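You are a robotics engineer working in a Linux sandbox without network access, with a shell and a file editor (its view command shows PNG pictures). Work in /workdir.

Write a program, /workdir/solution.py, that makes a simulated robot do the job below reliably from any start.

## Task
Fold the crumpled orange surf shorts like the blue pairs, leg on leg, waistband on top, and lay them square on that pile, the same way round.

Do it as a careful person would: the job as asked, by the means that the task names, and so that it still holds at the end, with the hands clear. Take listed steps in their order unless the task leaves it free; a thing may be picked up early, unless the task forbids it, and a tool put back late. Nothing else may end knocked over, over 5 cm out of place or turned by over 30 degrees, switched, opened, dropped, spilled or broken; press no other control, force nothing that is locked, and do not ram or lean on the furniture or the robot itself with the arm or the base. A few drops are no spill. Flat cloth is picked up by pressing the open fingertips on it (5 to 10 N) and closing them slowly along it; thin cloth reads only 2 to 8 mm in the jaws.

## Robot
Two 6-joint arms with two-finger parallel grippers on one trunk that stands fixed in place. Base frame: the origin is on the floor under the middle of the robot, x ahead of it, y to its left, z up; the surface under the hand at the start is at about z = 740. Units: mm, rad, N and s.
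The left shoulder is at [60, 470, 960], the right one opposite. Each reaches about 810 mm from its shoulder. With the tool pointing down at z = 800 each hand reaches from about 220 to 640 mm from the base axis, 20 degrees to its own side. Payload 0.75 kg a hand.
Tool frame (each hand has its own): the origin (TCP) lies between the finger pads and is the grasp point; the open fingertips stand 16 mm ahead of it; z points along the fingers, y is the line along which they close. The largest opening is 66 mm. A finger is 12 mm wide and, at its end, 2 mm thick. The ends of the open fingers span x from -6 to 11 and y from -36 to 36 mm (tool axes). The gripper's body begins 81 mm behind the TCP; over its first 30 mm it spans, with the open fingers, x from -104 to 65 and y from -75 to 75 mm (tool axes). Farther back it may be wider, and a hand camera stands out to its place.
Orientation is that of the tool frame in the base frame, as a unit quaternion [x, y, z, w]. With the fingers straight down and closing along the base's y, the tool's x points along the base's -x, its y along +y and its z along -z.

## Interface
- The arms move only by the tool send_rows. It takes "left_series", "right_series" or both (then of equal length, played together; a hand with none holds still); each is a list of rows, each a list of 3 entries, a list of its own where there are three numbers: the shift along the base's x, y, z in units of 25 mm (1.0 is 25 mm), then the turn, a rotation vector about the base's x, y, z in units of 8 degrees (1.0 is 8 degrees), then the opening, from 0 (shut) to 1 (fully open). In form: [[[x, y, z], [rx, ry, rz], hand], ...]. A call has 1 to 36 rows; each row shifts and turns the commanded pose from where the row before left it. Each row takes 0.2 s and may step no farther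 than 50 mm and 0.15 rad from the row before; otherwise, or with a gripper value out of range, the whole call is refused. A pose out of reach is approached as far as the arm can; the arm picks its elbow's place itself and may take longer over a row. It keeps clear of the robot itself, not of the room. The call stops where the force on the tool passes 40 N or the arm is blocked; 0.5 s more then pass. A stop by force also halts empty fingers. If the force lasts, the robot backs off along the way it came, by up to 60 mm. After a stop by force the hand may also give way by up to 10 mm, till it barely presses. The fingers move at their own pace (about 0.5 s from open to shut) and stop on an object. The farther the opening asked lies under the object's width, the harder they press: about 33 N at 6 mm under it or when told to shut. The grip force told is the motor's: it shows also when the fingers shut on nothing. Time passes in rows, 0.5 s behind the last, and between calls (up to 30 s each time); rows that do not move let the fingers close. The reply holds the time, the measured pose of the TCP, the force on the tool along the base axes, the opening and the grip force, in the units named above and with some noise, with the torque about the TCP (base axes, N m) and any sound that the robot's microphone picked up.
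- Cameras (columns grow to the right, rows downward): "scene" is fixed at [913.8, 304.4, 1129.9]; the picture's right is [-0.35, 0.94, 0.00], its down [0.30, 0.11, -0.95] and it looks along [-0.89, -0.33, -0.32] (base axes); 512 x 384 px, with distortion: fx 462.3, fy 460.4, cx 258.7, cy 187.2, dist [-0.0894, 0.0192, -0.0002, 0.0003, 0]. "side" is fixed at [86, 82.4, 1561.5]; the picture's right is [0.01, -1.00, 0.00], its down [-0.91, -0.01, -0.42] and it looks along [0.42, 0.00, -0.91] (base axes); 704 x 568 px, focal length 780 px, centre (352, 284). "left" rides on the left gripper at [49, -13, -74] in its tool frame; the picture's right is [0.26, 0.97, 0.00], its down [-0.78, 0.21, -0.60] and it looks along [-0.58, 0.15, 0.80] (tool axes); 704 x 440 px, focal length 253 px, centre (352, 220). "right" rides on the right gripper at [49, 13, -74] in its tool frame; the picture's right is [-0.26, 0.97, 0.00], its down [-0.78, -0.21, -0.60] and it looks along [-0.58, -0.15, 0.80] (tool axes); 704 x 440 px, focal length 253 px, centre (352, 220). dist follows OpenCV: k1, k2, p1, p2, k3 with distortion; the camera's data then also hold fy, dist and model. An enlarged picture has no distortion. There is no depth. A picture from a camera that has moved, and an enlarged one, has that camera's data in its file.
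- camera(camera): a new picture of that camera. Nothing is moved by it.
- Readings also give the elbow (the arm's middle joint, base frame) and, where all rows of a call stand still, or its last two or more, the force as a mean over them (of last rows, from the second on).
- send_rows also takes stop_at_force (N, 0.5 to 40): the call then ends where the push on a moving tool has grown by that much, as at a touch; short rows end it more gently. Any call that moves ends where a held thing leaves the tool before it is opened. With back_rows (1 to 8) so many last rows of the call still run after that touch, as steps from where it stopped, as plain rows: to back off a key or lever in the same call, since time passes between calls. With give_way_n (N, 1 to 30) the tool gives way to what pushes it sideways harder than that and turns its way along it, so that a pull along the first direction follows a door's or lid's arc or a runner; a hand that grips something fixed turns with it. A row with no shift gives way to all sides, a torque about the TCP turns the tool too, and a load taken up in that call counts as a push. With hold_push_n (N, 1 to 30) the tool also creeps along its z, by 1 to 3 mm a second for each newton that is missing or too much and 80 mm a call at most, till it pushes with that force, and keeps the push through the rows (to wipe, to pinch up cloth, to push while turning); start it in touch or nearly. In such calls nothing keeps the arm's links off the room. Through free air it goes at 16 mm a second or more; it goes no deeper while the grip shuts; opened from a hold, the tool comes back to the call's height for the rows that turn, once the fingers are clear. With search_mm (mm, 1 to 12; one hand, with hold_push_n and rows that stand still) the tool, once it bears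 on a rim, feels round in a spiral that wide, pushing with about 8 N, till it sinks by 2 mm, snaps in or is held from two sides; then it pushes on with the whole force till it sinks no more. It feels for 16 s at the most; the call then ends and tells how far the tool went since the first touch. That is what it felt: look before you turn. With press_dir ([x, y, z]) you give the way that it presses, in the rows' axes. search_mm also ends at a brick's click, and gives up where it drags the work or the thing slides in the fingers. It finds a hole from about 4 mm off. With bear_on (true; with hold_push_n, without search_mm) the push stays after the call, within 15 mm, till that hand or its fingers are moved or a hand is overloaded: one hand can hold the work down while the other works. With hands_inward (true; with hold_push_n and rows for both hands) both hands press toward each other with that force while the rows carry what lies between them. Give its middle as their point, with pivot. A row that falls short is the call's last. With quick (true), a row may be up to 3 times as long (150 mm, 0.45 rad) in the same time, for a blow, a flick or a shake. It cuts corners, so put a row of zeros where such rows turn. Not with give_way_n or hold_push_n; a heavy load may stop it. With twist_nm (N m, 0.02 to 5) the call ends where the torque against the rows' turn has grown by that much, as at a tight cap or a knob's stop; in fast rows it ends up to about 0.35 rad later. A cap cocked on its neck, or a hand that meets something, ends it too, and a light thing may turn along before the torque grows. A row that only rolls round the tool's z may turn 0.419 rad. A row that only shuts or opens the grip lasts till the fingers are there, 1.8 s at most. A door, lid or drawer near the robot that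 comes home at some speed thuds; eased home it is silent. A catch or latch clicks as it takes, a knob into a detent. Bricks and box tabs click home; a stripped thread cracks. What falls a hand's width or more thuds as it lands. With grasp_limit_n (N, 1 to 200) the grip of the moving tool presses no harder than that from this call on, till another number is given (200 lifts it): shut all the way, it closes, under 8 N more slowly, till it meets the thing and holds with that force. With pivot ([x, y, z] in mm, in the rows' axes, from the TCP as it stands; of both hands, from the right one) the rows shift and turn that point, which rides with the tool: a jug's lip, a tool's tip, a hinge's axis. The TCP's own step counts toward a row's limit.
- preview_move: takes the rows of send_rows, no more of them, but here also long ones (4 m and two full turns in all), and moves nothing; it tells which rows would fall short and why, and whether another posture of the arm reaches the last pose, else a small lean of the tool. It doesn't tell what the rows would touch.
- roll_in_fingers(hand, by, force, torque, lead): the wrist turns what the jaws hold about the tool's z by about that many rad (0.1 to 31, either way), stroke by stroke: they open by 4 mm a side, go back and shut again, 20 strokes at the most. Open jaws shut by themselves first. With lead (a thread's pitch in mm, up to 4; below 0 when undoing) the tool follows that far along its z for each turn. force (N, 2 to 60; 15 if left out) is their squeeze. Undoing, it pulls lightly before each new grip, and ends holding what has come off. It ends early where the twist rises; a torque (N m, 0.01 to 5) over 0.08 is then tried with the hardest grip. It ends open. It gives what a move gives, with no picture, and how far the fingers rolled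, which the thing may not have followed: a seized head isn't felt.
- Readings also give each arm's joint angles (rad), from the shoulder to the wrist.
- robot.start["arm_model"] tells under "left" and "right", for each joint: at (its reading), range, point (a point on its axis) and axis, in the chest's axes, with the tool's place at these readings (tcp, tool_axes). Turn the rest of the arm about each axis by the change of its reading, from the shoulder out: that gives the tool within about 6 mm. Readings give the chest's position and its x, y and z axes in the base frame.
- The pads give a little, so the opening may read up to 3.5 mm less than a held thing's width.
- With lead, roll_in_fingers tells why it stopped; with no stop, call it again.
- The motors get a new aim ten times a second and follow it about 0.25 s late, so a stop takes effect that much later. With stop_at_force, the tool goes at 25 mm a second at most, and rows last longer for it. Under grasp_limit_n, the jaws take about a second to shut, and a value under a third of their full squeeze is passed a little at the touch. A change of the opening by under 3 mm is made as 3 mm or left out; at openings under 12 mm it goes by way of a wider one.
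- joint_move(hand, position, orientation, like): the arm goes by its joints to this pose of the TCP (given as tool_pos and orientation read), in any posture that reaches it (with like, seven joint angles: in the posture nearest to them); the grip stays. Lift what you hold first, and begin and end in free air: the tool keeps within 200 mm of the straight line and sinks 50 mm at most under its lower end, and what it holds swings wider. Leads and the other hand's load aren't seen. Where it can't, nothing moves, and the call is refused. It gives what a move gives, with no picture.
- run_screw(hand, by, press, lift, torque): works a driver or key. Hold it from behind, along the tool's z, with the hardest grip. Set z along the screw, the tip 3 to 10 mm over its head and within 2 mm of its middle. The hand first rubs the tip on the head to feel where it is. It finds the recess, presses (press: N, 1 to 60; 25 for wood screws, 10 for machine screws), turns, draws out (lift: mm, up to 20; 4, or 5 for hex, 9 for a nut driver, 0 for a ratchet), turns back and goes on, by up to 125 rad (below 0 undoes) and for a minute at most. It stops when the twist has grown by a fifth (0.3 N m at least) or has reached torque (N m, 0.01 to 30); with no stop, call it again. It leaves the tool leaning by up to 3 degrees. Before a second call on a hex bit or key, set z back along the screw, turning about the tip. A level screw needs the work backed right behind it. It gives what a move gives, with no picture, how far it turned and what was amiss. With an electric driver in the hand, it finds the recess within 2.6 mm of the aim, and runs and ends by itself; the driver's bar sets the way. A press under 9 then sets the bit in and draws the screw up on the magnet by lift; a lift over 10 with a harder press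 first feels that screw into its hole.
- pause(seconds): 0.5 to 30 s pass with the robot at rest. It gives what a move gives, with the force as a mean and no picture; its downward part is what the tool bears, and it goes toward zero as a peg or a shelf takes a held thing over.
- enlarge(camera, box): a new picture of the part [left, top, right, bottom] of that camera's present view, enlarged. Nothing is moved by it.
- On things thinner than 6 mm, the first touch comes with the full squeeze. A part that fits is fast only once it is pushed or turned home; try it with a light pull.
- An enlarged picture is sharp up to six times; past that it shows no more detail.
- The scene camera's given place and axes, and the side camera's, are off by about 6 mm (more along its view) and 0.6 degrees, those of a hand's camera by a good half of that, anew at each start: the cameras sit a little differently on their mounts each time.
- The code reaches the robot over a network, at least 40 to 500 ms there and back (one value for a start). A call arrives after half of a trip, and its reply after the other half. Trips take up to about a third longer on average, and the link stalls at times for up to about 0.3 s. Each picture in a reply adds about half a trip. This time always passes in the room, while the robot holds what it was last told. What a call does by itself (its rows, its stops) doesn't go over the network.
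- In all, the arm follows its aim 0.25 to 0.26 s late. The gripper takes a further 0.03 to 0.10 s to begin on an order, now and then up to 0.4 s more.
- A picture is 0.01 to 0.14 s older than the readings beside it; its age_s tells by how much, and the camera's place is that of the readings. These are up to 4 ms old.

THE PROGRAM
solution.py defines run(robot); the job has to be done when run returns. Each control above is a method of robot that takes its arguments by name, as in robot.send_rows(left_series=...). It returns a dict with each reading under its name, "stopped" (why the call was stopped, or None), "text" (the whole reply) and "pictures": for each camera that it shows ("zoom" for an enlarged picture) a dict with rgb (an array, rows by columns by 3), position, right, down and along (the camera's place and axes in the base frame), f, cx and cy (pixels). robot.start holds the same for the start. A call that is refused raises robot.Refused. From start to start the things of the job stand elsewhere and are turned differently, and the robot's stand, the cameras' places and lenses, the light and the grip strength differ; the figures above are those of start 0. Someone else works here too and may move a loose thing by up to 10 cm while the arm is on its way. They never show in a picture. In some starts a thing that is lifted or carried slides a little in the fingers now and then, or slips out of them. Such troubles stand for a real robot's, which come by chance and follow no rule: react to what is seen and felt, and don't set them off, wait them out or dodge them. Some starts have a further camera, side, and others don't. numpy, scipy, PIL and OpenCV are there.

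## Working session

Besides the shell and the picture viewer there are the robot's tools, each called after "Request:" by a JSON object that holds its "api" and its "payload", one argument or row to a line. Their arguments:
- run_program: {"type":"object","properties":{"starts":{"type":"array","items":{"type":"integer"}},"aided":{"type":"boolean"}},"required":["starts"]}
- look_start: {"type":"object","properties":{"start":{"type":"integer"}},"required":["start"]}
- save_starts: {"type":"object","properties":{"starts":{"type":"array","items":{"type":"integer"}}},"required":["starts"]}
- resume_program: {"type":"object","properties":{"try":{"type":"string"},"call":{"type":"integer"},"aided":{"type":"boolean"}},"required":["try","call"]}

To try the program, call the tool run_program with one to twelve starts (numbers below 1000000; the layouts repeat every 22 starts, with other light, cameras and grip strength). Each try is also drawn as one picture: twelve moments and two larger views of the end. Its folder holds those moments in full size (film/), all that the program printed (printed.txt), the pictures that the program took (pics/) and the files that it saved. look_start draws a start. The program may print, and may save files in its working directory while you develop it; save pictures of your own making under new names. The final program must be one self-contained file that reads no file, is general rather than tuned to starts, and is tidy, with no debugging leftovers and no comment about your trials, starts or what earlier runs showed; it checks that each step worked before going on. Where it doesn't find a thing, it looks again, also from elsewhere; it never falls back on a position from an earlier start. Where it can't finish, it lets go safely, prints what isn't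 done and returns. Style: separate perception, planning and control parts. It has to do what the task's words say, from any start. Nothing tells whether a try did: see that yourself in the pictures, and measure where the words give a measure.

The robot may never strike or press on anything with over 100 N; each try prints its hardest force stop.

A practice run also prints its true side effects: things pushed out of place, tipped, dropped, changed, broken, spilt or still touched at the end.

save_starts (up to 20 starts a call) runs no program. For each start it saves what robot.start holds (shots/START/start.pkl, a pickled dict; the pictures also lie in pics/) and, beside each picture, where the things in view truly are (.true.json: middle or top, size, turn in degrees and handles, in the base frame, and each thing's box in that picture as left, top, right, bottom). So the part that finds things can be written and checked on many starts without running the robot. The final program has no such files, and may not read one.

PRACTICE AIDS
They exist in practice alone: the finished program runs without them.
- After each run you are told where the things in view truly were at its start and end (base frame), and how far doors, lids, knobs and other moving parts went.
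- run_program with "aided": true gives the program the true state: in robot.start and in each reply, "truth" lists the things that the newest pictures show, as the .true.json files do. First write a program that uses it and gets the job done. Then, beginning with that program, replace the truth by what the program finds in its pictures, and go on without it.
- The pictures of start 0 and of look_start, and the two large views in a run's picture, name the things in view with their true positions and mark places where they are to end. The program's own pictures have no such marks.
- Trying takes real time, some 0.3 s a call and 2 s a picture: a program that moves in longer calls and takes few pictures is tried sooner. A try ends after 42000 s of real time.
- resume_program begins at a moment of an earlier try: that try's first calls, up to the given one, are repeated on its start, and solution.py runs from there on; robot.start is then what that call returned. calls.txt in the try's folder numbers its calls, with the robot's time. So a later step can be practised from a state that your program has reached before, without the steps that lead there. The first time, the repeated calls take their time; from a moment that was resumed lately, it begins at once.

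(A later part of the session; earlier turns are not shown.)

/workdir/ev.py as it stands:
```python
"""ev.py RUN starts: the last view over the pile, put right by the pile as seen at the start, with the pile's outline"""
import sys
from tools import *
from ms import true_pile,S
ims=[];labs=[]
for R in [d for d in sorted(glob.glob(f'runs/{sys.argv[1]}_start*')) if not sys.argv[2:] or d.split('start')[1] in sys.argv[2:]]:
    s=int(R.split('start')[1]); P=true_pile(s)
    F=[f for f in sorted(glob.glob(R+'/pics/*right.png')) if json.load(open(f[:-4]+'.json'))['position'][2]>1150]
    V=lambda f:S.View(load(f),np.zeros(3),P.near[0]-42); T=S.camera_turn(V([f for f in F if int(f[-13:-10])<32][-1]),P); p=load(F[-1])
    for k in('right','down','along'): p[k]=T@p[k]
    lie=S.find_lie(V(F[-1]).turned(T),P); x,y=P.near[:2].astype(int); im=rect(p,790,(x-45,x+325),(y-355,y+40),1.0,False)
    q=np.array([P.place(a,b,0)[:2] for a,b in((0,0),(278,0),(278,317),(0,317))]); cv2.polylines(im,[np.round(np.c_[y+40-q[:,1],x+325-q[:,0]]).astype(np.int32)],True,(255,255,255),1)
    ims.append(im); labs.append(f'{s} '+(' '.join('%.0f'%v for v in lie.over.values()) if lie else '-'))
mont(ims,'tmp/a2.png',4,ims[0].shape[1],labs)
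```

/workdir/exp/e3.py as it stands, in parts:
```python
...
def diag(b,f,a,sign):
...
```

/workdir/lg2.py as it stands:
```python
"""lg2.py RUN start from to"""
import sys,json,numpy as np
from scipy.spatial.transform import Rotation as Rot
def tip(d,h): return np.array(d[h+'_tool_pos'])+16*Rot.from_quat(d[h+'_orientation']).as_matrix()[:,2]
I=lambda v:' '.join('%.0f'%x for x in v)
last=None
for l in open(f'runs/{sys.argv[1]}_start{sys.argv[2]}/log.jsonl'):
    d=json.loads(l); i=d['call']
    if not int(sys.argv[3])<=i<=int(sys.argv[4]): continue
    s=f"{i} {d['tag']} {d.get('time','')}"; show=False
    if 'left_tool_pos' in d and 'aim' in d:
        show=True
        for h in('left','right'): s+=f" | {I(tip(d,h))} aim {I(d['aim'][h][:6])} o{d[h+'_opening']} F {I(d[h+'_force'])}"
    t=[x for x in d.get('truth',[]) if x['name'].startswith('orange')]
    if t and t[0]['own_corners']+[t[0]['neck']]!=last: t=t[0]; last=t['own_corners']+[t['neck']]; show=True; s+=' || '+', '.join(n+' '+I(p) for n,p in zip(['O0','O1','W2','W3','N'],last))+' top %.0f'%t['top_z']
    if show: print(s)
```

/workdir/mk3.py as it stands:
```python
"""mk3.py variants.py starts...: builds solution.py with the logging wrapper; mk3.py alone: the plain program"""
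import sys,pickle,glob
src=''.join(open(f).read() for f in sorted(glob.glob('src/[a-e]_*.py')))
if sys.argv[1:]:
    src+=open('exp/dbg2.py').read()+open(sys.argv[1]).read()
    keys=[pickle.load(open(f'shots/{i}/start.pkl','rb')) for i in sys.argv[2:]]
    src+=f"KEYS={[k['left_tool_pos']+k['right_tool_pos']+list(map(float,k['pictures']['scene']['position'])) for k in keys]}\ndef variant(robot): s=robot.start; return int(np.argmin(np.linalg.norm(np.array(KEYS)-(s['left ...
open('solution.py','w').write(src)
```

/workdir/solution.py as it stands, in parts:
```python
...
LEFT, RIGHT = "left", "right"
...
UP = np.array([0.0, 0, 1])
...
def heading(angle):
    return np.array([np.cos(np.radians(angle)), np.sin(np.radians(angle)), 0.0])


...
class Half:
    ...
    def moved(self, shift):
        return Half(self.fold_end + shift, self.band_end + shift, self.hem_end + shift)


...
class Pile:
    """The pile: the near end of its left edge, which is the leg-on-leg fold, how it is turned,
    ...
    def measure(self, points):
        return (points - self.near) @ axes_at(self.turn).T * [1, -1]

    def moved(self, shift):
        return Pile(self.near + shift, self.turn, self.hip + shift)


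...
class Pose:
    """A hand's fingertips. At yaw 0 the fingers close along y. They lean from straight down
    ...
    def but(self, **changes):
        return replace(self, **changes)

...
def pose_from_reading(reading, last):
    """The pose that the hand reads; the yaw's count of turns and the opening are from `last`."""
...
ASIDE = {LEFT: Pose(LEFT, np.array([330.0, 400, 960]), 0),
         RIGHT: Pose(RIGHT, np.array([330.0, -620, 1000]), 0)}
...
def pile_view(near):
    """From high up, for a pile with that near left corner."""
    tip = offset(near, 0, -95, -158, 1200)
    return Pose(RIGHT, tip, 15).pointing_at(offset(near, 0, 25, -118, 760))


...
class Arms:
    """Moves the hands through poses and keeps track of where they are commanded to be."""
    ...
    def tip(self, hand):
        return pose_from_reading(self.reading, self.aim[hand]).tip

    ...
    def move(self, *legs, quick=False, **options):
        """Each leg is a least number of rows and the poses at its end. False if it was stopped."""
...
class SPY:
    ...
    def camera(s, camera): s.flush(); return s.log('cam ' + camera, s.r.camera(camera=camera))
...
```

```bash
cd /workdir; cat > tmp/reg2.py <<'E'
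import re,glob,sys,numpy as np, itertools
np.set_printoptions(suppress=True,precision=2,linewidth=220)
SET={'040':(256,277),'041':(254,278),'042':(253,278),'043':(252,277),'049':(252,277)}
rows=[];names=[]
for d in sorted(glob.glob('runs/04[01239]_start*')):
    s=open(d+'/printed.txt').read(); h=re.findall(r'half t\d+ turn (\S+) x (\S+) gap (\S+) W (\S+) (\S+) O (\S+) (\S+) side (\S+) \| err N (\S+) (\S+) W (\S+) (\S+) O (\S+) (\S+) , (\S+) (\S+) dW (\S+)',s)
    o=re.search(r'over (\S+) (\S+) (\S+) (\S+) hems (\S+) true (\S+) (\S+) (\S+) (\S+) \S+ \| O (\S+) (\S+), O (\S+) (\S+), W (\S+) (\S+), W (\S+) (\S+), N (\S+) (\S+)',s)
    G=np.array(re.findall(r'g (-?\d+) (-?\d+) K (-?\d+) (-?\d+) t(-?\d+) N (-?\d+) (-?\d+)',s),float)
    e=np.array(re.search(r'err (\S+) (\S+), (\S+) (\S+), (\S+) (-?\d+)',s).groups(),float)
    if not(h and o) or d.endswith('041_start57'): continue
    h=np.array(h[-1],float); o=np.array(o.groups(),float); g=G[-1]; F,H=SET[d[5:8]]; t=g[4]
    if d[5:8]=='049': H-=0.7*np.clip(h[3],-18,12)
    span=float(re.search(r'span (\d+)',s)[1]); roll=float(re.findall(r'roll (\S+);',s)[-1]); lean=float(re.findall(r'pinch lean (\S+)',s)[-1])
    rows.append(dict(F=F,H=H,turn=h[0],x=h[1],gap=h[2],Wd=h[3],Wo=h[4],D=np.hypot(h[5],h[6]),side=h[7],span=span,roll=roll,lean=lean,
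      eNy=h[9],eWy=h[11],eNx=h[8],eO=h[5]-max(h[12],h[14]),dW=h[16],ehy=e[5],ehx=e[4],eny=e[1],
      width=(o[2]+o[3]+o[7]+o[8])/2,pwidth=o[2]+o[3],length=(o[5]+o[6]+o[0]+o[1])/2,tlen=o[5]+o[6],plen=o[0]+o[1],
      NK=o[17]-g[2],Wg=(o[13]+o[15])/2-g[0],tipg=(o[0]+o[5])/2+g[0],hems=o[4]-(g[0]-30),skew=g[0]-g[2]-3.7*t,NK0=np.hypot(*(G[0,5:7]-G[0,2:4])),t0=G[0,4],K0=G[0,2],g=g[0],K=g[2],N=g[5],t=t,near=(o[0]+o[5])/2,far=(o[1]+o[6])/2)); names.append(d[5:])
X={k:np.array([r[k] for r in rows],float) for k in rows[0]}
def fit(y,feats,ns=(1,2,3),top=2,label=''):
    print(label,'mean %.1f sd %.1f'%(y.mean(),y.std()))
    for n in ns:
        r=[]
        for c in itertools.combinations(feats,n):
            A=np.c_[np.ones(len(rows)),np.array([X[k]-X[k].mean() for k in c]).T]; b=np.linalg.lstsq(A,y,rcond=None)[0]; Hh=np.diag(A@np.linalg.pinv(A)); r.append((np.std((y-A@b)/(1-Hh)),c,b[1:]))
        for e,c,b in sorted(r,key=lambda q:q[0])[:top]: print('   %.1f'%e,c,b)
if __name__=='__main__':
    obs=['turn','x','gap','Wd','Wo','D','side','span','roll','lean']; hid=['eNy','eWy','eNx','eO','dW','ehy','ehx','eny']
    dH=X['H']-277; dF=X['F']-252
    for n,y in (('width',X['width']-1.4*(dH-dF)),('length',X['length']-0.6*dH-0.4*dF),('NK',X['NK']-dF),('Wg',X['Wg']-dH),('tipg',X['tipg'])):
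        fit(y,obs,(1,2),2,n); fit(y,obs+hid,(1,2,3),1,'  with hidden')
    print(len(rows),{k:(round(X[k].mean(),1),round(X[k].std(),1)) for k in obs+hid})
E
python tmp/reg2.py | sed 's/np.float64//g'
```

```text
width mean -15.7 sd 12.0
   9.7 ('Wd',) [1.04]
   10.8 ('x',) [-0.27]
   9.6 ('Wd', 'Wo') [ 0.92 -0.71]
   9.7 ('x', 'Wd') [-0.1   0.84]
  with hidden mean -15.7 sd 12.0
   9.2 ('eWy',) [-0.96]
   8.9 ('Wd', 'eWy') [ 0.5  -0.67]
   8.6 ('Wd', 'eNy', 'eO') [ 1.01 -0.52  0.32]
length mean -1.1 sd 11.4
   10.9 ('lean',) [0.75]
   11.4 ('turn',) [1.2]
   10.4 ('x', 'lean') [-0.19  1.04]
   10.5 ('turn', 'lean') [1.5  0.85]
  with hidden mean -1.1 sd 11.4
   10.6 ('eNx',) [0.83]
   9.7 ('lean', 'eWy') [ 0.96 -0.63]
   9.5 ('lean', 'eNy', 'eny') [ 0.69 -0.8   0.89]
NK mean 255.8 sd 9.6
   9.4 ('lean',) [0.6]
   9.4 ('D',) [-0.28]
   9.0 ('x', 'lean') [-0.16  0.86]
   9.1 ('D', 'lean') [-0.27  0.58]
  with hidden mean 255.8 sd 9.6
   8.4 ('eNy',) [-0.77]
   7.7 ('lean', 'eNy') [ 0.67 -0.81]
   7.5 ('lean', 'eNy', 'eny') [ 0.55 -0.83  0.85]
Wg mean 237.6 sd 12.9
   11.2 ('side',) [-0.56]
   11.5 ('turn',) [3.]
   10.9 ('x', 'lean') [-0.37  0.79]
   10.9 ('x', 'side') [-0.16 -0.39]
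  with hidden mean 237.6 sd 12.9
   11.2 ('side',) [-0.56]
   10.1 ('eWy', 'eny') [-0.88  1.55]
   9.4 ('roll', 'lean', 'eWy') [ 2.47  0.76 -1.06]
tipg mean 27.1 sd 5.9
   5.4 ('roll',) [-1.15]
   5.4 ('side',) [0.2]
   5.2 ('x', 'roll') [ 0.08 -0.97]
   5.2 ('Wd', 'roll') [-0.22 -1.09]
  with hidden mean 27.1 sd 5.9
   5.2 ('ehx',) [-0.62]
   4.8 ('x', 'ehx') [ 0.09 -0.58]
   4.8 ('x', 'roll', 'ehx') [ 0.11  1.05 -1.03]
57 {'turn': ((-4.2), (2.4)), 'x': ((297.9), (22.4)), 'gap': ((383.1), (8.2)), 'Wd': ((-2.1), (7.1)), 'Wo': ((185.8), (3.3)), 'D': ((556.7), (11.1)), 'side': ((485.0), (12.9)), 'span': ((190.5), (7.2)), 'roll': ((-1.6), (2.4)), 'lean': ((5.8), (5.5)), 'eNy': ((10.9), (6.7)), 'eWy': ((11.1), (8.4)), 'eNx': ((-13.9), (6.0)), 'eO': ((-3.2), (10.8)), 'dW': ((15.1), (6.2)), 'ehy': ((-6.6), (3.8)), 'ehx': ((1.5), (5.0)), 'eny': ((1.0), (3.2))}
```

```bash
cd /workdir; python lg2.py 049 245 110 119 | cut -c1-260; sed -n 111,120p runs/049_start245/calls.txt; python ev.py 049 242 245 259 261 277 279 255 260
```

```text
110 move 177.0 | 245 -140 1060 aim 245 -132 1080 55 49 24 o66.1 F 1 -4 0 | 349 -459 809 aim 349 -459 805 -77 0 0 o6.8 F 6 -0 -3 || O0 484 -508 787, O1 498 -498 791, W2 594 -372 777, W3 577 -371 811, N 553 -202 796 top 835
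112 move 179.1 | 245 -139 1061 aim 245 -132 1080 55 49 24 o66.1 F 1 -4 -0 | 327 -450 811 aim 327 -447 805 -81 0 0 o6.8 F 4 0 -3 || O0 456 -512 787, O1 471 -503 791, W2 579 -388 778, W3 562 -385 811, N 556 -215 796 top 837
113 cam left  || O0 456 -512 787, O1 471 -503 791, W2 578 -388 778, W3 562 -385 811, N 556 -215 796 top 837
114 move 181.4 | 245 -139 1061 aim 245 -132 1080 55 49 24 o66.1 F 0 -3 -0 | 311 -439 810 aim 311 -437 805 -85 0 0 o6.8 F 5 -1 -2 || O0 435 -513 787, O1 450 -506 790, W2 566 -399 779, W3 550 -394 811, N 557 -224 796 top 836
115 cam left  || O0 434 -513 787, O1 450 -506 790, W2 566 -399 779, W3 550 -394 811, N 557 -224 796 top 836
116 move 184.6 | 245 -139 1061 aim 245 -132 1080 55 49 24 o66.1 F -0 -4 0 | 294 -438 865 aim 299 -437 862 -85 0 0 o30.0 F 0 -0 -2 || O0 434 -514 786, O1 450 -507 789, W2 566 -399 779, W3 551 -394 811, N 557 -224 796 top 817
117 move 186.9 | 325 400 967 aim 330 400 960 0 0 0 o66.1 F -1 0 1 | 197 -361 1205 aim 198 -358 1200 15 15 -6 o66.1 F -2 -2 -3
119 move 189.6 | 325 400 966 aim 330 400 960 0 0 0 o66.1 F -1 -0 0 | 477 -290 900 aim 483 -291 895 3 0 -0 o66.1 F -4 -2 -1
111 177.4 s camera
112 179.1 s send_rows
113 179.6 s camera
114 181.4 s send_rows
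115 181.8 s camera
116 184.6 s send_rows
117 186.9 s send_rows
118 187.3 s camera
119 189.6 s send_rows
120 193.0 s send_rows
```

View /workdir/tmp/a2.png

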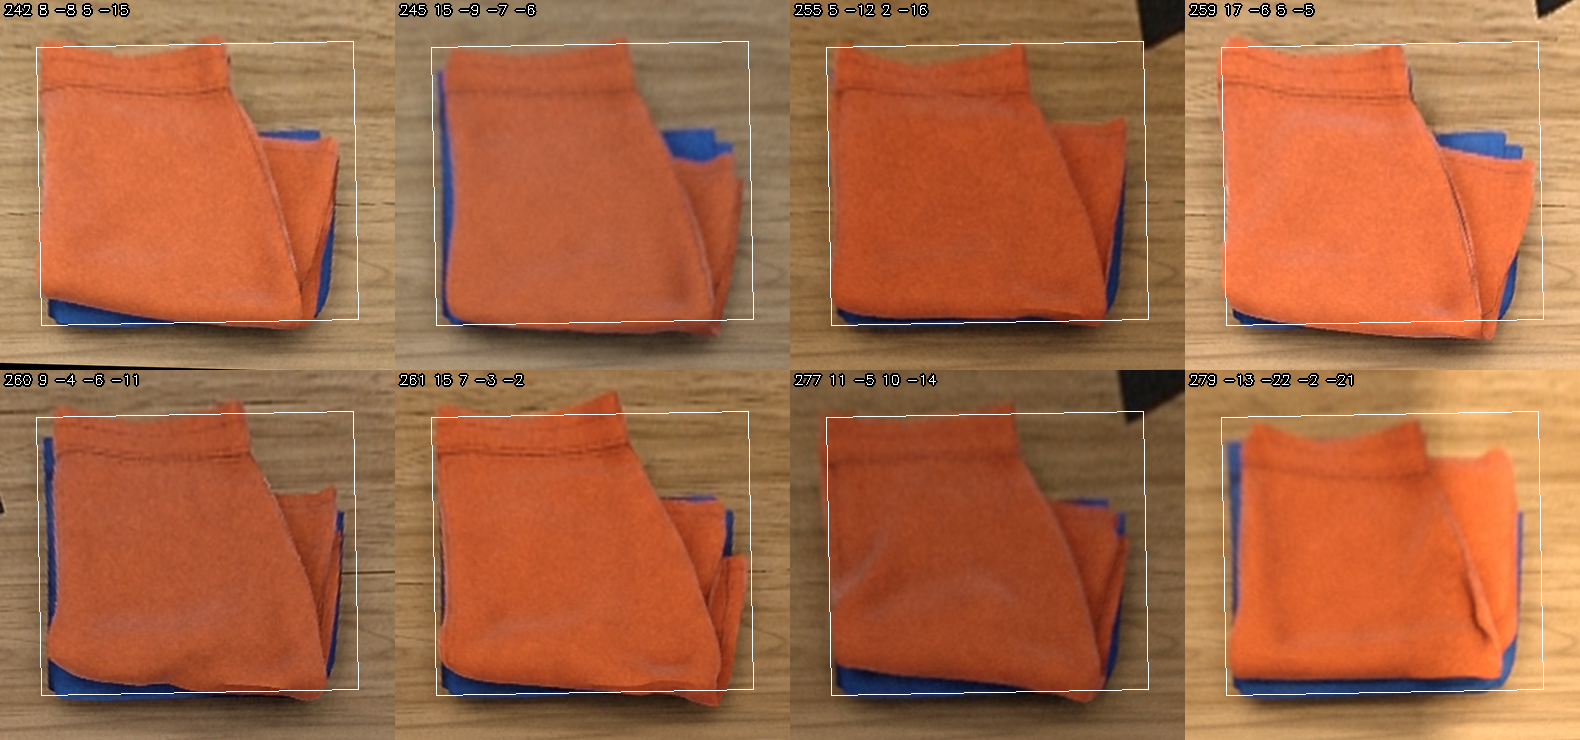

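```bash
cd /workdir; tail -5 runs/049_start261/calls.txt; cat > exp/back.py <<'E'


np.set_printoptions(suppress=True, precision=0, linewidth=200)
I = lambda v: ' '.join('%.0f' % x for x in np.ravel(v))
def run(robot):
    a = Arms(robot); c = np.array(CENTRE + [764.]); n = c - 139 * heading(1) + 158.5 * heading(91); pile = Pile(n, 1., n + 280 * heading(-89))
    a.aim[RIGHT] = pose_from_reading(robot.start, Pose(RIGHT, UP, -90., opening=0)); a.aim[RIGHT] = a.aim[RIGHT].moved(-5 * UP)
    def truth(tag, T):
        t = [x for x in T if x['name'].startswith('orange')][0]
        print(tag, 'tip', I(pile.measure(a.tip(RIGHT))), 'mid', I(pile.measure(np.array(t['centre']))), '| corners', ', '.join(I(pile.measure(np.array(p))) for p in t['corners']), '| own', ', '.join(I(pile.measure(np.array(p))) for p in t['own_corners'] + [t['neck']]), 'top', t['top_z'])
    truth('start', robot.camera(camera=LEFT)['truth'])
    a.move((3, a.aim[RIGHT].moved(BACK * heading(COURSE) + RISE * UP)))
    truth('back', robot.camera(camera=LEFT)['truth'])
    down = a.aim[RIGHT].moved((-13 - RISE) * UP); ajar = down.but(opening=0.45)
    a.move((2, down), (2, ajar.moved([-6, 0, 2])), (3, ajar.moved([-12, 0, 70])))
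    a.move((1, pile_view(pile.near), ASIDE[LEFT]), quick=True); truth('end', robot.camera(camera=RIGHT)['truth'])
E
python mk3.py; cat exp/back.py >> solution.py; echo "CENTRE=[436.,-310.]; BACK=30; COURSE=0; RISE=0" >> solution.py
```

```text
128 172.0 s camera
129 174.5 s send_rows
130 176.6 s send_rows
131 176.8 s camera
132 178.4 s send_rows
```

Request:
{"api": "resume_program", "payload": {
  "try": "049_start261",
  "call": 129,
  "aided": true
}}

```text
start 261: the program ran to its end; ended at 181 s after 6 calls; force stops 0; side effects: none; picture: runs/050_start261/film.png
truly, at the start (base frame, mm): orange surf shorts middle [452.0, 200.0, 767.0], its own corners (two of the hem, then the upper outer ends) [[504.0, 173.0, 741.0], [469.0, 293.0, 741.0], [486.0, 237.0, 753.0], [539.0, 219.0, 741.0]], the middle of its top edge [445.0, 342.0, 773.0], 24% lying open; folded blue shorts middle [436.0, -310.0, 764.0], turned -89.0 degrees; folded blue shorts middle [428.0, -313.0, 748.0], turned -91.0 degrees
truly, at the end (base frame, mm): orange surf shorts middle [418.0, -296.0, 783.0], its own corners (two of the hem, then the upper outer ends) [[427.0, -450.0, 779.0], [470.0, -446.0, 785.0], [574.0, -343.0, 776.0], [568.0, -340.0, 811.0]], the middle of its top edge [570.0, -166.0, 799.0], 31% lying open
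start tip -1 226 mid 121 144 | corners -22 282, 171 295, 277 15, 31 9 | own 128 298, 171 295, 276 194, 270 191, 275 17 top 818.0
back tip 28 224 mid 121 144 | corners -22 282, 171 295, 277 15, 31 9 | own 128 298, 171 295, 276 194, 270 191, 275 17 top 818.0
end tip -91 151 mid 121 144 | corners -22 282, 171 295, 277 15, 31 9 | own 128 298, 171 295, 276 194, 270 191, 275 17 top 818.0
```

```bash
cd /workdir; tail -2 solution.py | cut -c1-160; ls runs | tail -2
```

```text
    a.move((1, pile_view(pile.near), ASIDE[LEFT]), quick=True); truth('end', robot.camera(camera=RIGHT)['truth'])
CENTRE=[436.,-310.]; BACK=30; COURSE=0; RISE=0
049_start279
050_start261
```

Request:
{"api": "resume_program", "payload": {
  "try": "049_start261",
  "call": 128,
  "aided": true
}}

```text
start 261: the program ran to its end; ended at 179 s after 6 calls; force stops 0; side effects: none; picture: runs/051_start261/film.png
truly, at the start (base frame, mm): orange surf shorts middle [452.0, 200.0, 767.0], its own corners (two of the hem, then the upper outer ends) [[504.0, 173.0, 741.0], [469.0, 293.0, 741.0], [486.0, 237.0, 753.0], [539.0, 219.0, 741.0]], the middle of its top edge [445.0, 342.0, 773.0], 24% lying open; folded blue shorts middle [436.0, -310.0, 764.0], turned -89.0 degrees; folded blue shorts middle [428.0, -313.0, 748.0], turned -91.0 degrees
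truly, at the end (base frame, mm): orange surf shorts middle [418.0, -296.0, 784.0], its own corners (two of the hem, then the upper outer ends) [[427.0, -449.0, 780.0], [469.0, -446.0, 784.0], [574.0, -343.0, 776.0], [568.0, -340.0, 810.0]], the middle of its top edge [571.0, -165.0, 799.0], 31% lying open
start tip 17 224 mid 122 143 | corners 1 290, 170 295, 277 14, 32 8 | own 128 296, 170 295, 276 194, 270 191, 277 16 top 836.0
back tip 39 224 mid 124 143 | corners 33 7, 13 291, 276 194, 277 14 | own 128 297, 170 295, 276 194, 270 191, 277 16 top 837.0
end tip -98 156 mid 121 144 | corners -22 279, 170 295, 277 15, 31 9 | own 128 297, 170 295, 276 194, 270 191, 277 16 top 817.0
```

```bash
cd /workdir && ls src tmp | head -80 && wc -l src/*.py && cat mk3.py
```

```text
src:
a_base.py
b_perception.py
c_planning.py
d_control.py
e_job.py

tmp:
a1.png
a2.png
a3.png
al.npy
al.py
al2.py
chk.py
chroma.py
col.py
dry.txt
ed44.py
ed47.py
ed49.py
edge.py
fit.py
fit3.py
fit4.py
fit5.py
fit6.py
fit7.py
fit8.py
g11.py
gather.py
geo.py
hb.png
hp.py
hp2.py
hv.py
lay.py
log.jsonl
m1.png
m1.py
m2.png
mid.py
mid2.py
moved.py
nose1.py
nose2.py
nv.py
ov.py
plantest.py
r18.py
r1stat.py
reg.py
reg2.py
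simtow.py
simtow2.py
simtow3.py
simtow4.py
simtow5.py
simtow6.py
simtr.py
src_036
src_037
src_038
src_039
src_040
src_041
src_042
src_043
src_044
src_047
src_049
state_half.b64
t2.py
t3.py
t4.py
t5.py
t6.py
t7.py
tips.py
top.log
   61 src/a_base.py
  414 src/b_perception.py
  415 src/c_planning.py
  182 src/d_control.py
  270 src/e_job.py
 1342 total
"""mk3.py variants.py starts...: builds solution.py with the logging wrapper; mk3.py alone: the plain program"""
import sys,pickle,glob
src=''.join(open(f).read() for f in sorted(glob.glob('src/[a-e]_*.py')))
if sys.argv[1:]:
    src+=open('exp/dbg2.py').read()+open(sys.argv[1]).read()
    keys=[pickle.load(open(f'shots/{i}/start.pkl','rb')) for i in sys.argv[2:]]
    src+=f"KEYS={[k['left_tool_pos']+k['right_tool_pos']+list(map(float,k['pictures']['scene']['position'])) for k in keys]}\ndef variant(robot): s=robot.start; return int(np.argmin(np.linalg.norm(np.array(KEYS)-(s['left_tool_pos']+s['right_tool_pos']+list(s['pictures']['scene']['position'])),axis=1))) if KEYS else 0\n"
open('solution.py','w').write(src)
```

```bash
cd /workdir && cat src/e_job.py
```

```text
# ------------------------------------------------------------------------------- the job


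def need(found, what):
    if found is None:
        raise Failed(what)
    return found


class Job:
    """The steps in their order, and what is known of the pile and of the cameras."""

    def __init__(self, robot):
        self.arms = Arms(robot)
        self.start_pictures = robot.start["pictures"]
        self.pile = None
        self.camera_turn = {}

    def do(self):
        self.survey()
        self.take_heap()
        half = self.lay_leg_on_leg()
        span = self.take_across(half)
        packet = self.lay_on_pile(span)
        self.tow(packet)
        self.tidy()

    def survey(self):
        """Finds the pile; its corners also tell how the cameras are turned at their far views."""
        arms = self.arms
        arms.move((1, TABLE_VIEWS[0], pile_view(PILE_PLACES[0])), quick=True)
        for hand in HANDS:
            arms.mount[hand] = mount_shift(hand, [arms.picture(hand), self.start_pictures[hand]])
        for place in 2 * PILE_PLACES:
            arms.move((1, TABLE_VIEWS[0], pile_view(place)), quick=True)
            self.pile = pile = self.locate_pile(place)
            if pile is None:
                continue
            arms.table_edge = pile.near[0] - 42
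            for poses in ([pile_view(pile.near)], [watch_pose(pile), ASIDE[RIGHT]]):
                arms.move((1, *poses), quick=True)
                self.camera_turn[poses[0].hand] = camera_turn(arms.look(poses[0].hand), pile)
            if all(turn is not None for turn in self.camera_turn.values()):
                return
        raise Failed("the blue pile was not found")

    def locate_pile(self, place):
        """Roughly from high up, and then corner by corner."""
        corners = find_pile(self.arms.look(RIGHT), place + [139, -158, 0])
        if corners is None:
            return None
        for i, (mark, yaw) in enumerate(((PILE_NEAR, 0), (PILE_FAR, 0), (PILE_HIP, -90))):
            for height in (130, 55):
                corners[i] = self.arms.home_in(RIGHT, mark, corners[i], 0, height, yaw)
                if corners[i] is None:
                    return None
        return Pile.through(*corners)

    def far_view(self, hand):
        return self.arms.look(hand).turned(self.camera_turn[hand])

    def locate_heap(self):
        """The crumpled shorts, drawn to where both hands reach them."""
        arms = self.arms
        for attempt in range(6):
            arms.move((1, TABLE_VIEWS[attempt // 2]), quick=True)
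            rough = find_heap(arms.look(LEFT), np.array([450.0, 110, 0]))
            hems = None if rough is None else arms.home_in(LEFT, HEM_TIPS, rough.hems, rough.turn)
            if hems is None:
                continue
            waist = arms.home_in(LEFT, WAIST_TIP, rough.waist + hems - rough.hems, rough.turn)
            if waist is None or not 200 < flat_distance(waist, hems) < 285:
                continue
            heap = Heap(waist, hems)
            nearer = plan_draw_nearer(heap)
            if nearer is None:
                return heap
            arms.draw(*nearer)
        raise Failed("the orange shorts were not found within reach")

    def take_heap(self):
        """The left hand gets the middle of the waistband and the right one both inner hems."""
        arms = self.arms
        for _ in range(3):
            heap = self.locate_heap()
            grasp = arms.close_in(hems_grasp(heap.hems, heap.turn, 733))
            if grasp and self.take_waist(heap) and self.take_hems(heap, grasp):
                return
            arms.let_go(TABLE + 45)
            arms.move((1, ASIDE[RIGHT]), quick=True)
        raise Failed("the waistband and the hems could not be grasped")

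    def take_waist(self, heap):
        """Slides a finger under the corner where the waistband is doubled over, and shuts."""
        arms, turn = self.arms, heap.turn
        corner_ = offset(heap.waist, turn, 3, -19, TABLE + BAND_HEIGHT)

        def at(depth, z, opening=1.0):
            return spatula(corner_, turn, depth, z, opening)

        def seen_in(view, z, reach):
            seen = find_band_corner(view, at_height(corner_, z), turn, reach)
            return at_height(corner_, z) if seen is None else seen

        arms.move((1, at(-45, 835)), quick=True)
        arms.move((3, at(-32, 782)))
        view = arms.look(LEFT)
        corner_ = find_band_corner(view, corner_, turn, 35)
        table = None if corner_ is None else arms.feel_table(at(-32, 757))
        if table is None:
            return False
        corner_, z = seen_in(view, table + BAND_HEIGHT, 25), table + 24.5
        lead = arms.creep([at(-30, z - 14), at(-24, z - 7), at(-18, z - 3), at(-12, z)])
        corner_ = seen_in(arms.look(LEFT), corner_[2], 15)
        lead = arms.creep([at(-6, z)], lead)
        for depth in (19, 28):
            way = [(2, at(depth / 2, z)), (2, at(depth, z + 1)), (1, at(depth, z + 1)),
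                   (2, at(depth, z + 7, 0.4)), (2, at(depth, z + 13, 0)), (1, at(depth, z + 14, 0))]
            arms.move(*[(rows, pose.moved(lead)) for rows, pose in way])
            if arms.holds(LEFT, 3.0 if depth == 19 else 1.5):
                return True
            z -= 4
            arms.move((2, at(depth, z + 2).moved(lead)), (3, at(-8, z - 2).moved(lead)))
        return False

    def take_hems(self, heap, grasp):
        """One hem alone reads thinner than two; then the fingers try again, pressing deeper."""
        arms = self.arms
        for z in (727, 723, None):
            arms.pinch(grasp)
            if arms.holds(RIGHT, 2.3) or z is None:
                break
            arms.move((3, grasp.closing(0, 5)), (2, grasp.hover(42)))
            grasp = arms.close_in(hems_grasp(offset(heap.hems, heap.turn, 8, 5, 751), heap.turn, z))
            if not grasp:
                break
        return arms.holds(RIGHT, 2.3)

    def lay_leg_on_leg(self):
        arms = self.arms
        arms.move((4, arms.aim[LEFT].moved(90 * UP), arms.aim[RIGHT].moved(110 * UP)),
                  (1, *hands_along(self.pile)))
        if not (arms.holds(LEFT) and arms.holds(RIGHT) and arms.move(*plan_leg_on_leg(self.pile))):
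            raise Failed("the shorts slipped or caught while they were laid leg on leg")
        left, right = arms.aim[LEFT].but(opening=0.35), arms.aim[RIGHT].but(opening=0.6)
        arms.move((1, left.moved(4 * UP), right.moved(2 * UP)),
                  (2, left.moved([0, 25, 15]), right.moved(8 * UP)),
                  (2, left.moved([0, 60, 80]), right.moved(90 * UP)))
        fold_end = arms.home_in(LEFT, FOLD_END, left.tip + [-25, 25, 0], 0, 85)
        return Half.expected_at(need(fold_end, "the shorts do not lie leg on leg"))

    def locate_half(self, guess):
        """The corners of the shorts as they lie leg on leg; the pile is checked on as well."""
        arms, pile = self.arms, self.pile
        hip = need(arms.home_in(RIGHT, PILE_HIP, pile.hip, 0, 55, -90), "the blue pile was lost")
        self.pile = pile.moved(hip - pile.hip)
        arms.move((1, arms.aim[RIGHT].moved(70 * UP)), quick=True)

        def find(hand, mark, point):
            return need(arms.home_in(hand, mark, point, guess.turn, 85),
                        "the shorts do not lie leg on leg")

        return Half(hem_end=find(RIGHT, HEM_END, guess.hem_end),
                    band_end=find(LEFT, BAND_END, guess.band_end),
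                    fold_end=find(LEFT, FOLD_END, guess.fold_end))

    def smooth(self, half):
        """Wipes the legs till they reach their full length, and draws the hip clear of the pile."""
        for _ in range(3):
            self.arms.wipe(*plan_wipe(half, self.pile))
            short = np.array([0, self.pile.near[1] + GAP_DRAWN - half.fold_end[1], 0])
            if short[1] > 22:
                press = Pose(LEFT, half.place(55, 135, 729), 90 + half.turn)
                self.arms.draw(press, short + [0, 20, 0])
                half = half.moved(short)
            seen = self.locate_half(half)
            half = seen if seen.in_shape else Half.expected_at(seen.fold_end)
            if seen.in_shape and seen.side > 450:
                break
        return need(seen if seen.in_shape else None, "the shorts do not lie smoothly leg on leg")

    def take_across(self, half):
        """Both hands get the line across the hips; returns how far apart they hold it."""
        arms = self.arms
        for attempt in range(3):
            half = self.smooth(half)
            seam = half.band_end + 0.61 * (half.hem_end - half.band_end) + [12, 0, 0]
            hip = arms.close_in(hip_grasp(at_height(seam, 750), half, 718 - 3 * attempt))
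            hip = hip and arms.levelled(hip)
            fold = hip and arms.close_in(fold_grasp(half.place(FOLD_AT, 0, 750)))
            if fold and arms.pinch(fold, hip) and arms.holds(LEFT) and arms.holds(RIGHT, 4.8):
                left, right = arms.aim[LEFT], arms.aim[RIGHT]
                slack = 18 * heading(angle_of(left.tip - right.tip))
                arms.move((2, left.moved(22 * UP), right.moved(slack + 28 * UP)),
                          (4, left.moved(110 * UP), right.moved(slack + 120 * UP)))
                if arms.holds(LEFT) and arms.holds(RIGHT, 5.4 if attempt < 2 else 4.4):
                    return flat_distance(left.tip, right.tip + slack)
                half = half.moved(np.array([0, -25, 0]))
            arms.let_go()
        raise Failed("the shorts lie leg on leg, but could not be taken across the hips")

    def lay_on_pile(self, span):
        arms, pile = self.arms, self.pile
        for legs in (plan_hang(arms.aim[LEFT].tip, span, pile), plan_lay(span, pile)):
            if not (arms.move(*legs) and arms.holds(LEFT) and arms.holds(RIGHT)):
                raise Failed("the shorts slipped or caught on the way to the pile")
        left = arms.aim[LEFT].but(out=0, opening=0.35)
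        arms.move(*[(2, left.moved(way)) for way in ([0, 3, 0], [-25, 40, 25], [-45, 125, 90])])
        arms.move((1, watch_pose(pile)), quick=True)
        return Packet.laid(self.tow_grip(), span, pile.turn + SLANT + 5)

    def tow_grip(self):
        return at_height(self.arms.tip(RIGHT) - self.pile.hip_error, TOW_HEIGHT)

    def watch(self, packet):
        view = self.far_view(LEFT)
        return packet.seen_at(self.tow_grip(),
                              packet_corner(view, PACKET_NEAR, packet.near, packet.turn, self.pile),
                              packet_corner(view, PACKET_FAR, packet.far, packet.turn, self.pile))

    def tow(self, packet):
        """In short stretches, each planned from where the left corners are seen."""
        arms, pile = self.arms, self.pile
        for stretch in range(12):
            packet = self.watch(packet)
            way = plan_tow(packet, pile)
            if np.sum(packet.misses(pile) ** 2) - np.sum(way[-1].misses(pile) ** 2) < 1:
                break
            if len(way) > 150 - 10 * stretch:
                raise Failed("the folded shorts do not follow the hand onto the pile")
            lead, way = (arms.aim[RIGHT].tip - packet.grip) * [1, 1, 0], first_stretch(way)
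            if not (arms.move(*[(1, step.hand(pile, lead)) for step in way]) and arms.holds(RIGHT)):
                raise Failed("the folded shorts slipped or caught before they lay square")
            packet = way[-1]
        down = arms.aim[RIGHT].moved(-13 * UP)
        ajar = down.but(opening=0.45)
        arms.move((2, down), (2, ajar.moved([-6, 0, 2])), (3, ajar.moved([-12, 0, 70])))

    def inspect(self):
        self.arms.move((1, pile_view(self.pile.near), ASIDE[LEFT]), quick=True)
        return need(find_lie(self.far_view(RIGHT), self.pile), "the shorts are not on the pile")

    def tidy(self):
        """Strokes the legs out to the pile's edge and the flap to its middle, and checks them."""
        lie = self.inspect()
        last = np.inf
        while 14 < lie.narrow < last - 4 and lie.over["right"] < -5:
            self.arms.draw(*plan_spread(lie, self.pile))
            last, lie = lie.narrow, self.inspect()
        for tolerance in (6, 8, 10):
            if not -tolerance - 4 < lie.ahead < tolerance:
                self.arms.draw(*plan_centre(lie, self.pile))
                lie = self.inspect()
        if lie.faults:
            faults = ", ".join(lie.faults)
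            raise Failed(f"the shorts lie folded on the pile, but differ from it: {faults}")


def run(robot):
    """Does the job; where it cannot, the hands let go and what is not done is printed."""
    job = Job(robot)
    try:
        job.do()
    except (Failed, robot.Refused, ValueError) as trouble:
        job.arms.let_go(TOW_HEIGHT)
        print("Not done:", trouble)
    else:
        print("The shorts lie folded on the pile.")
```

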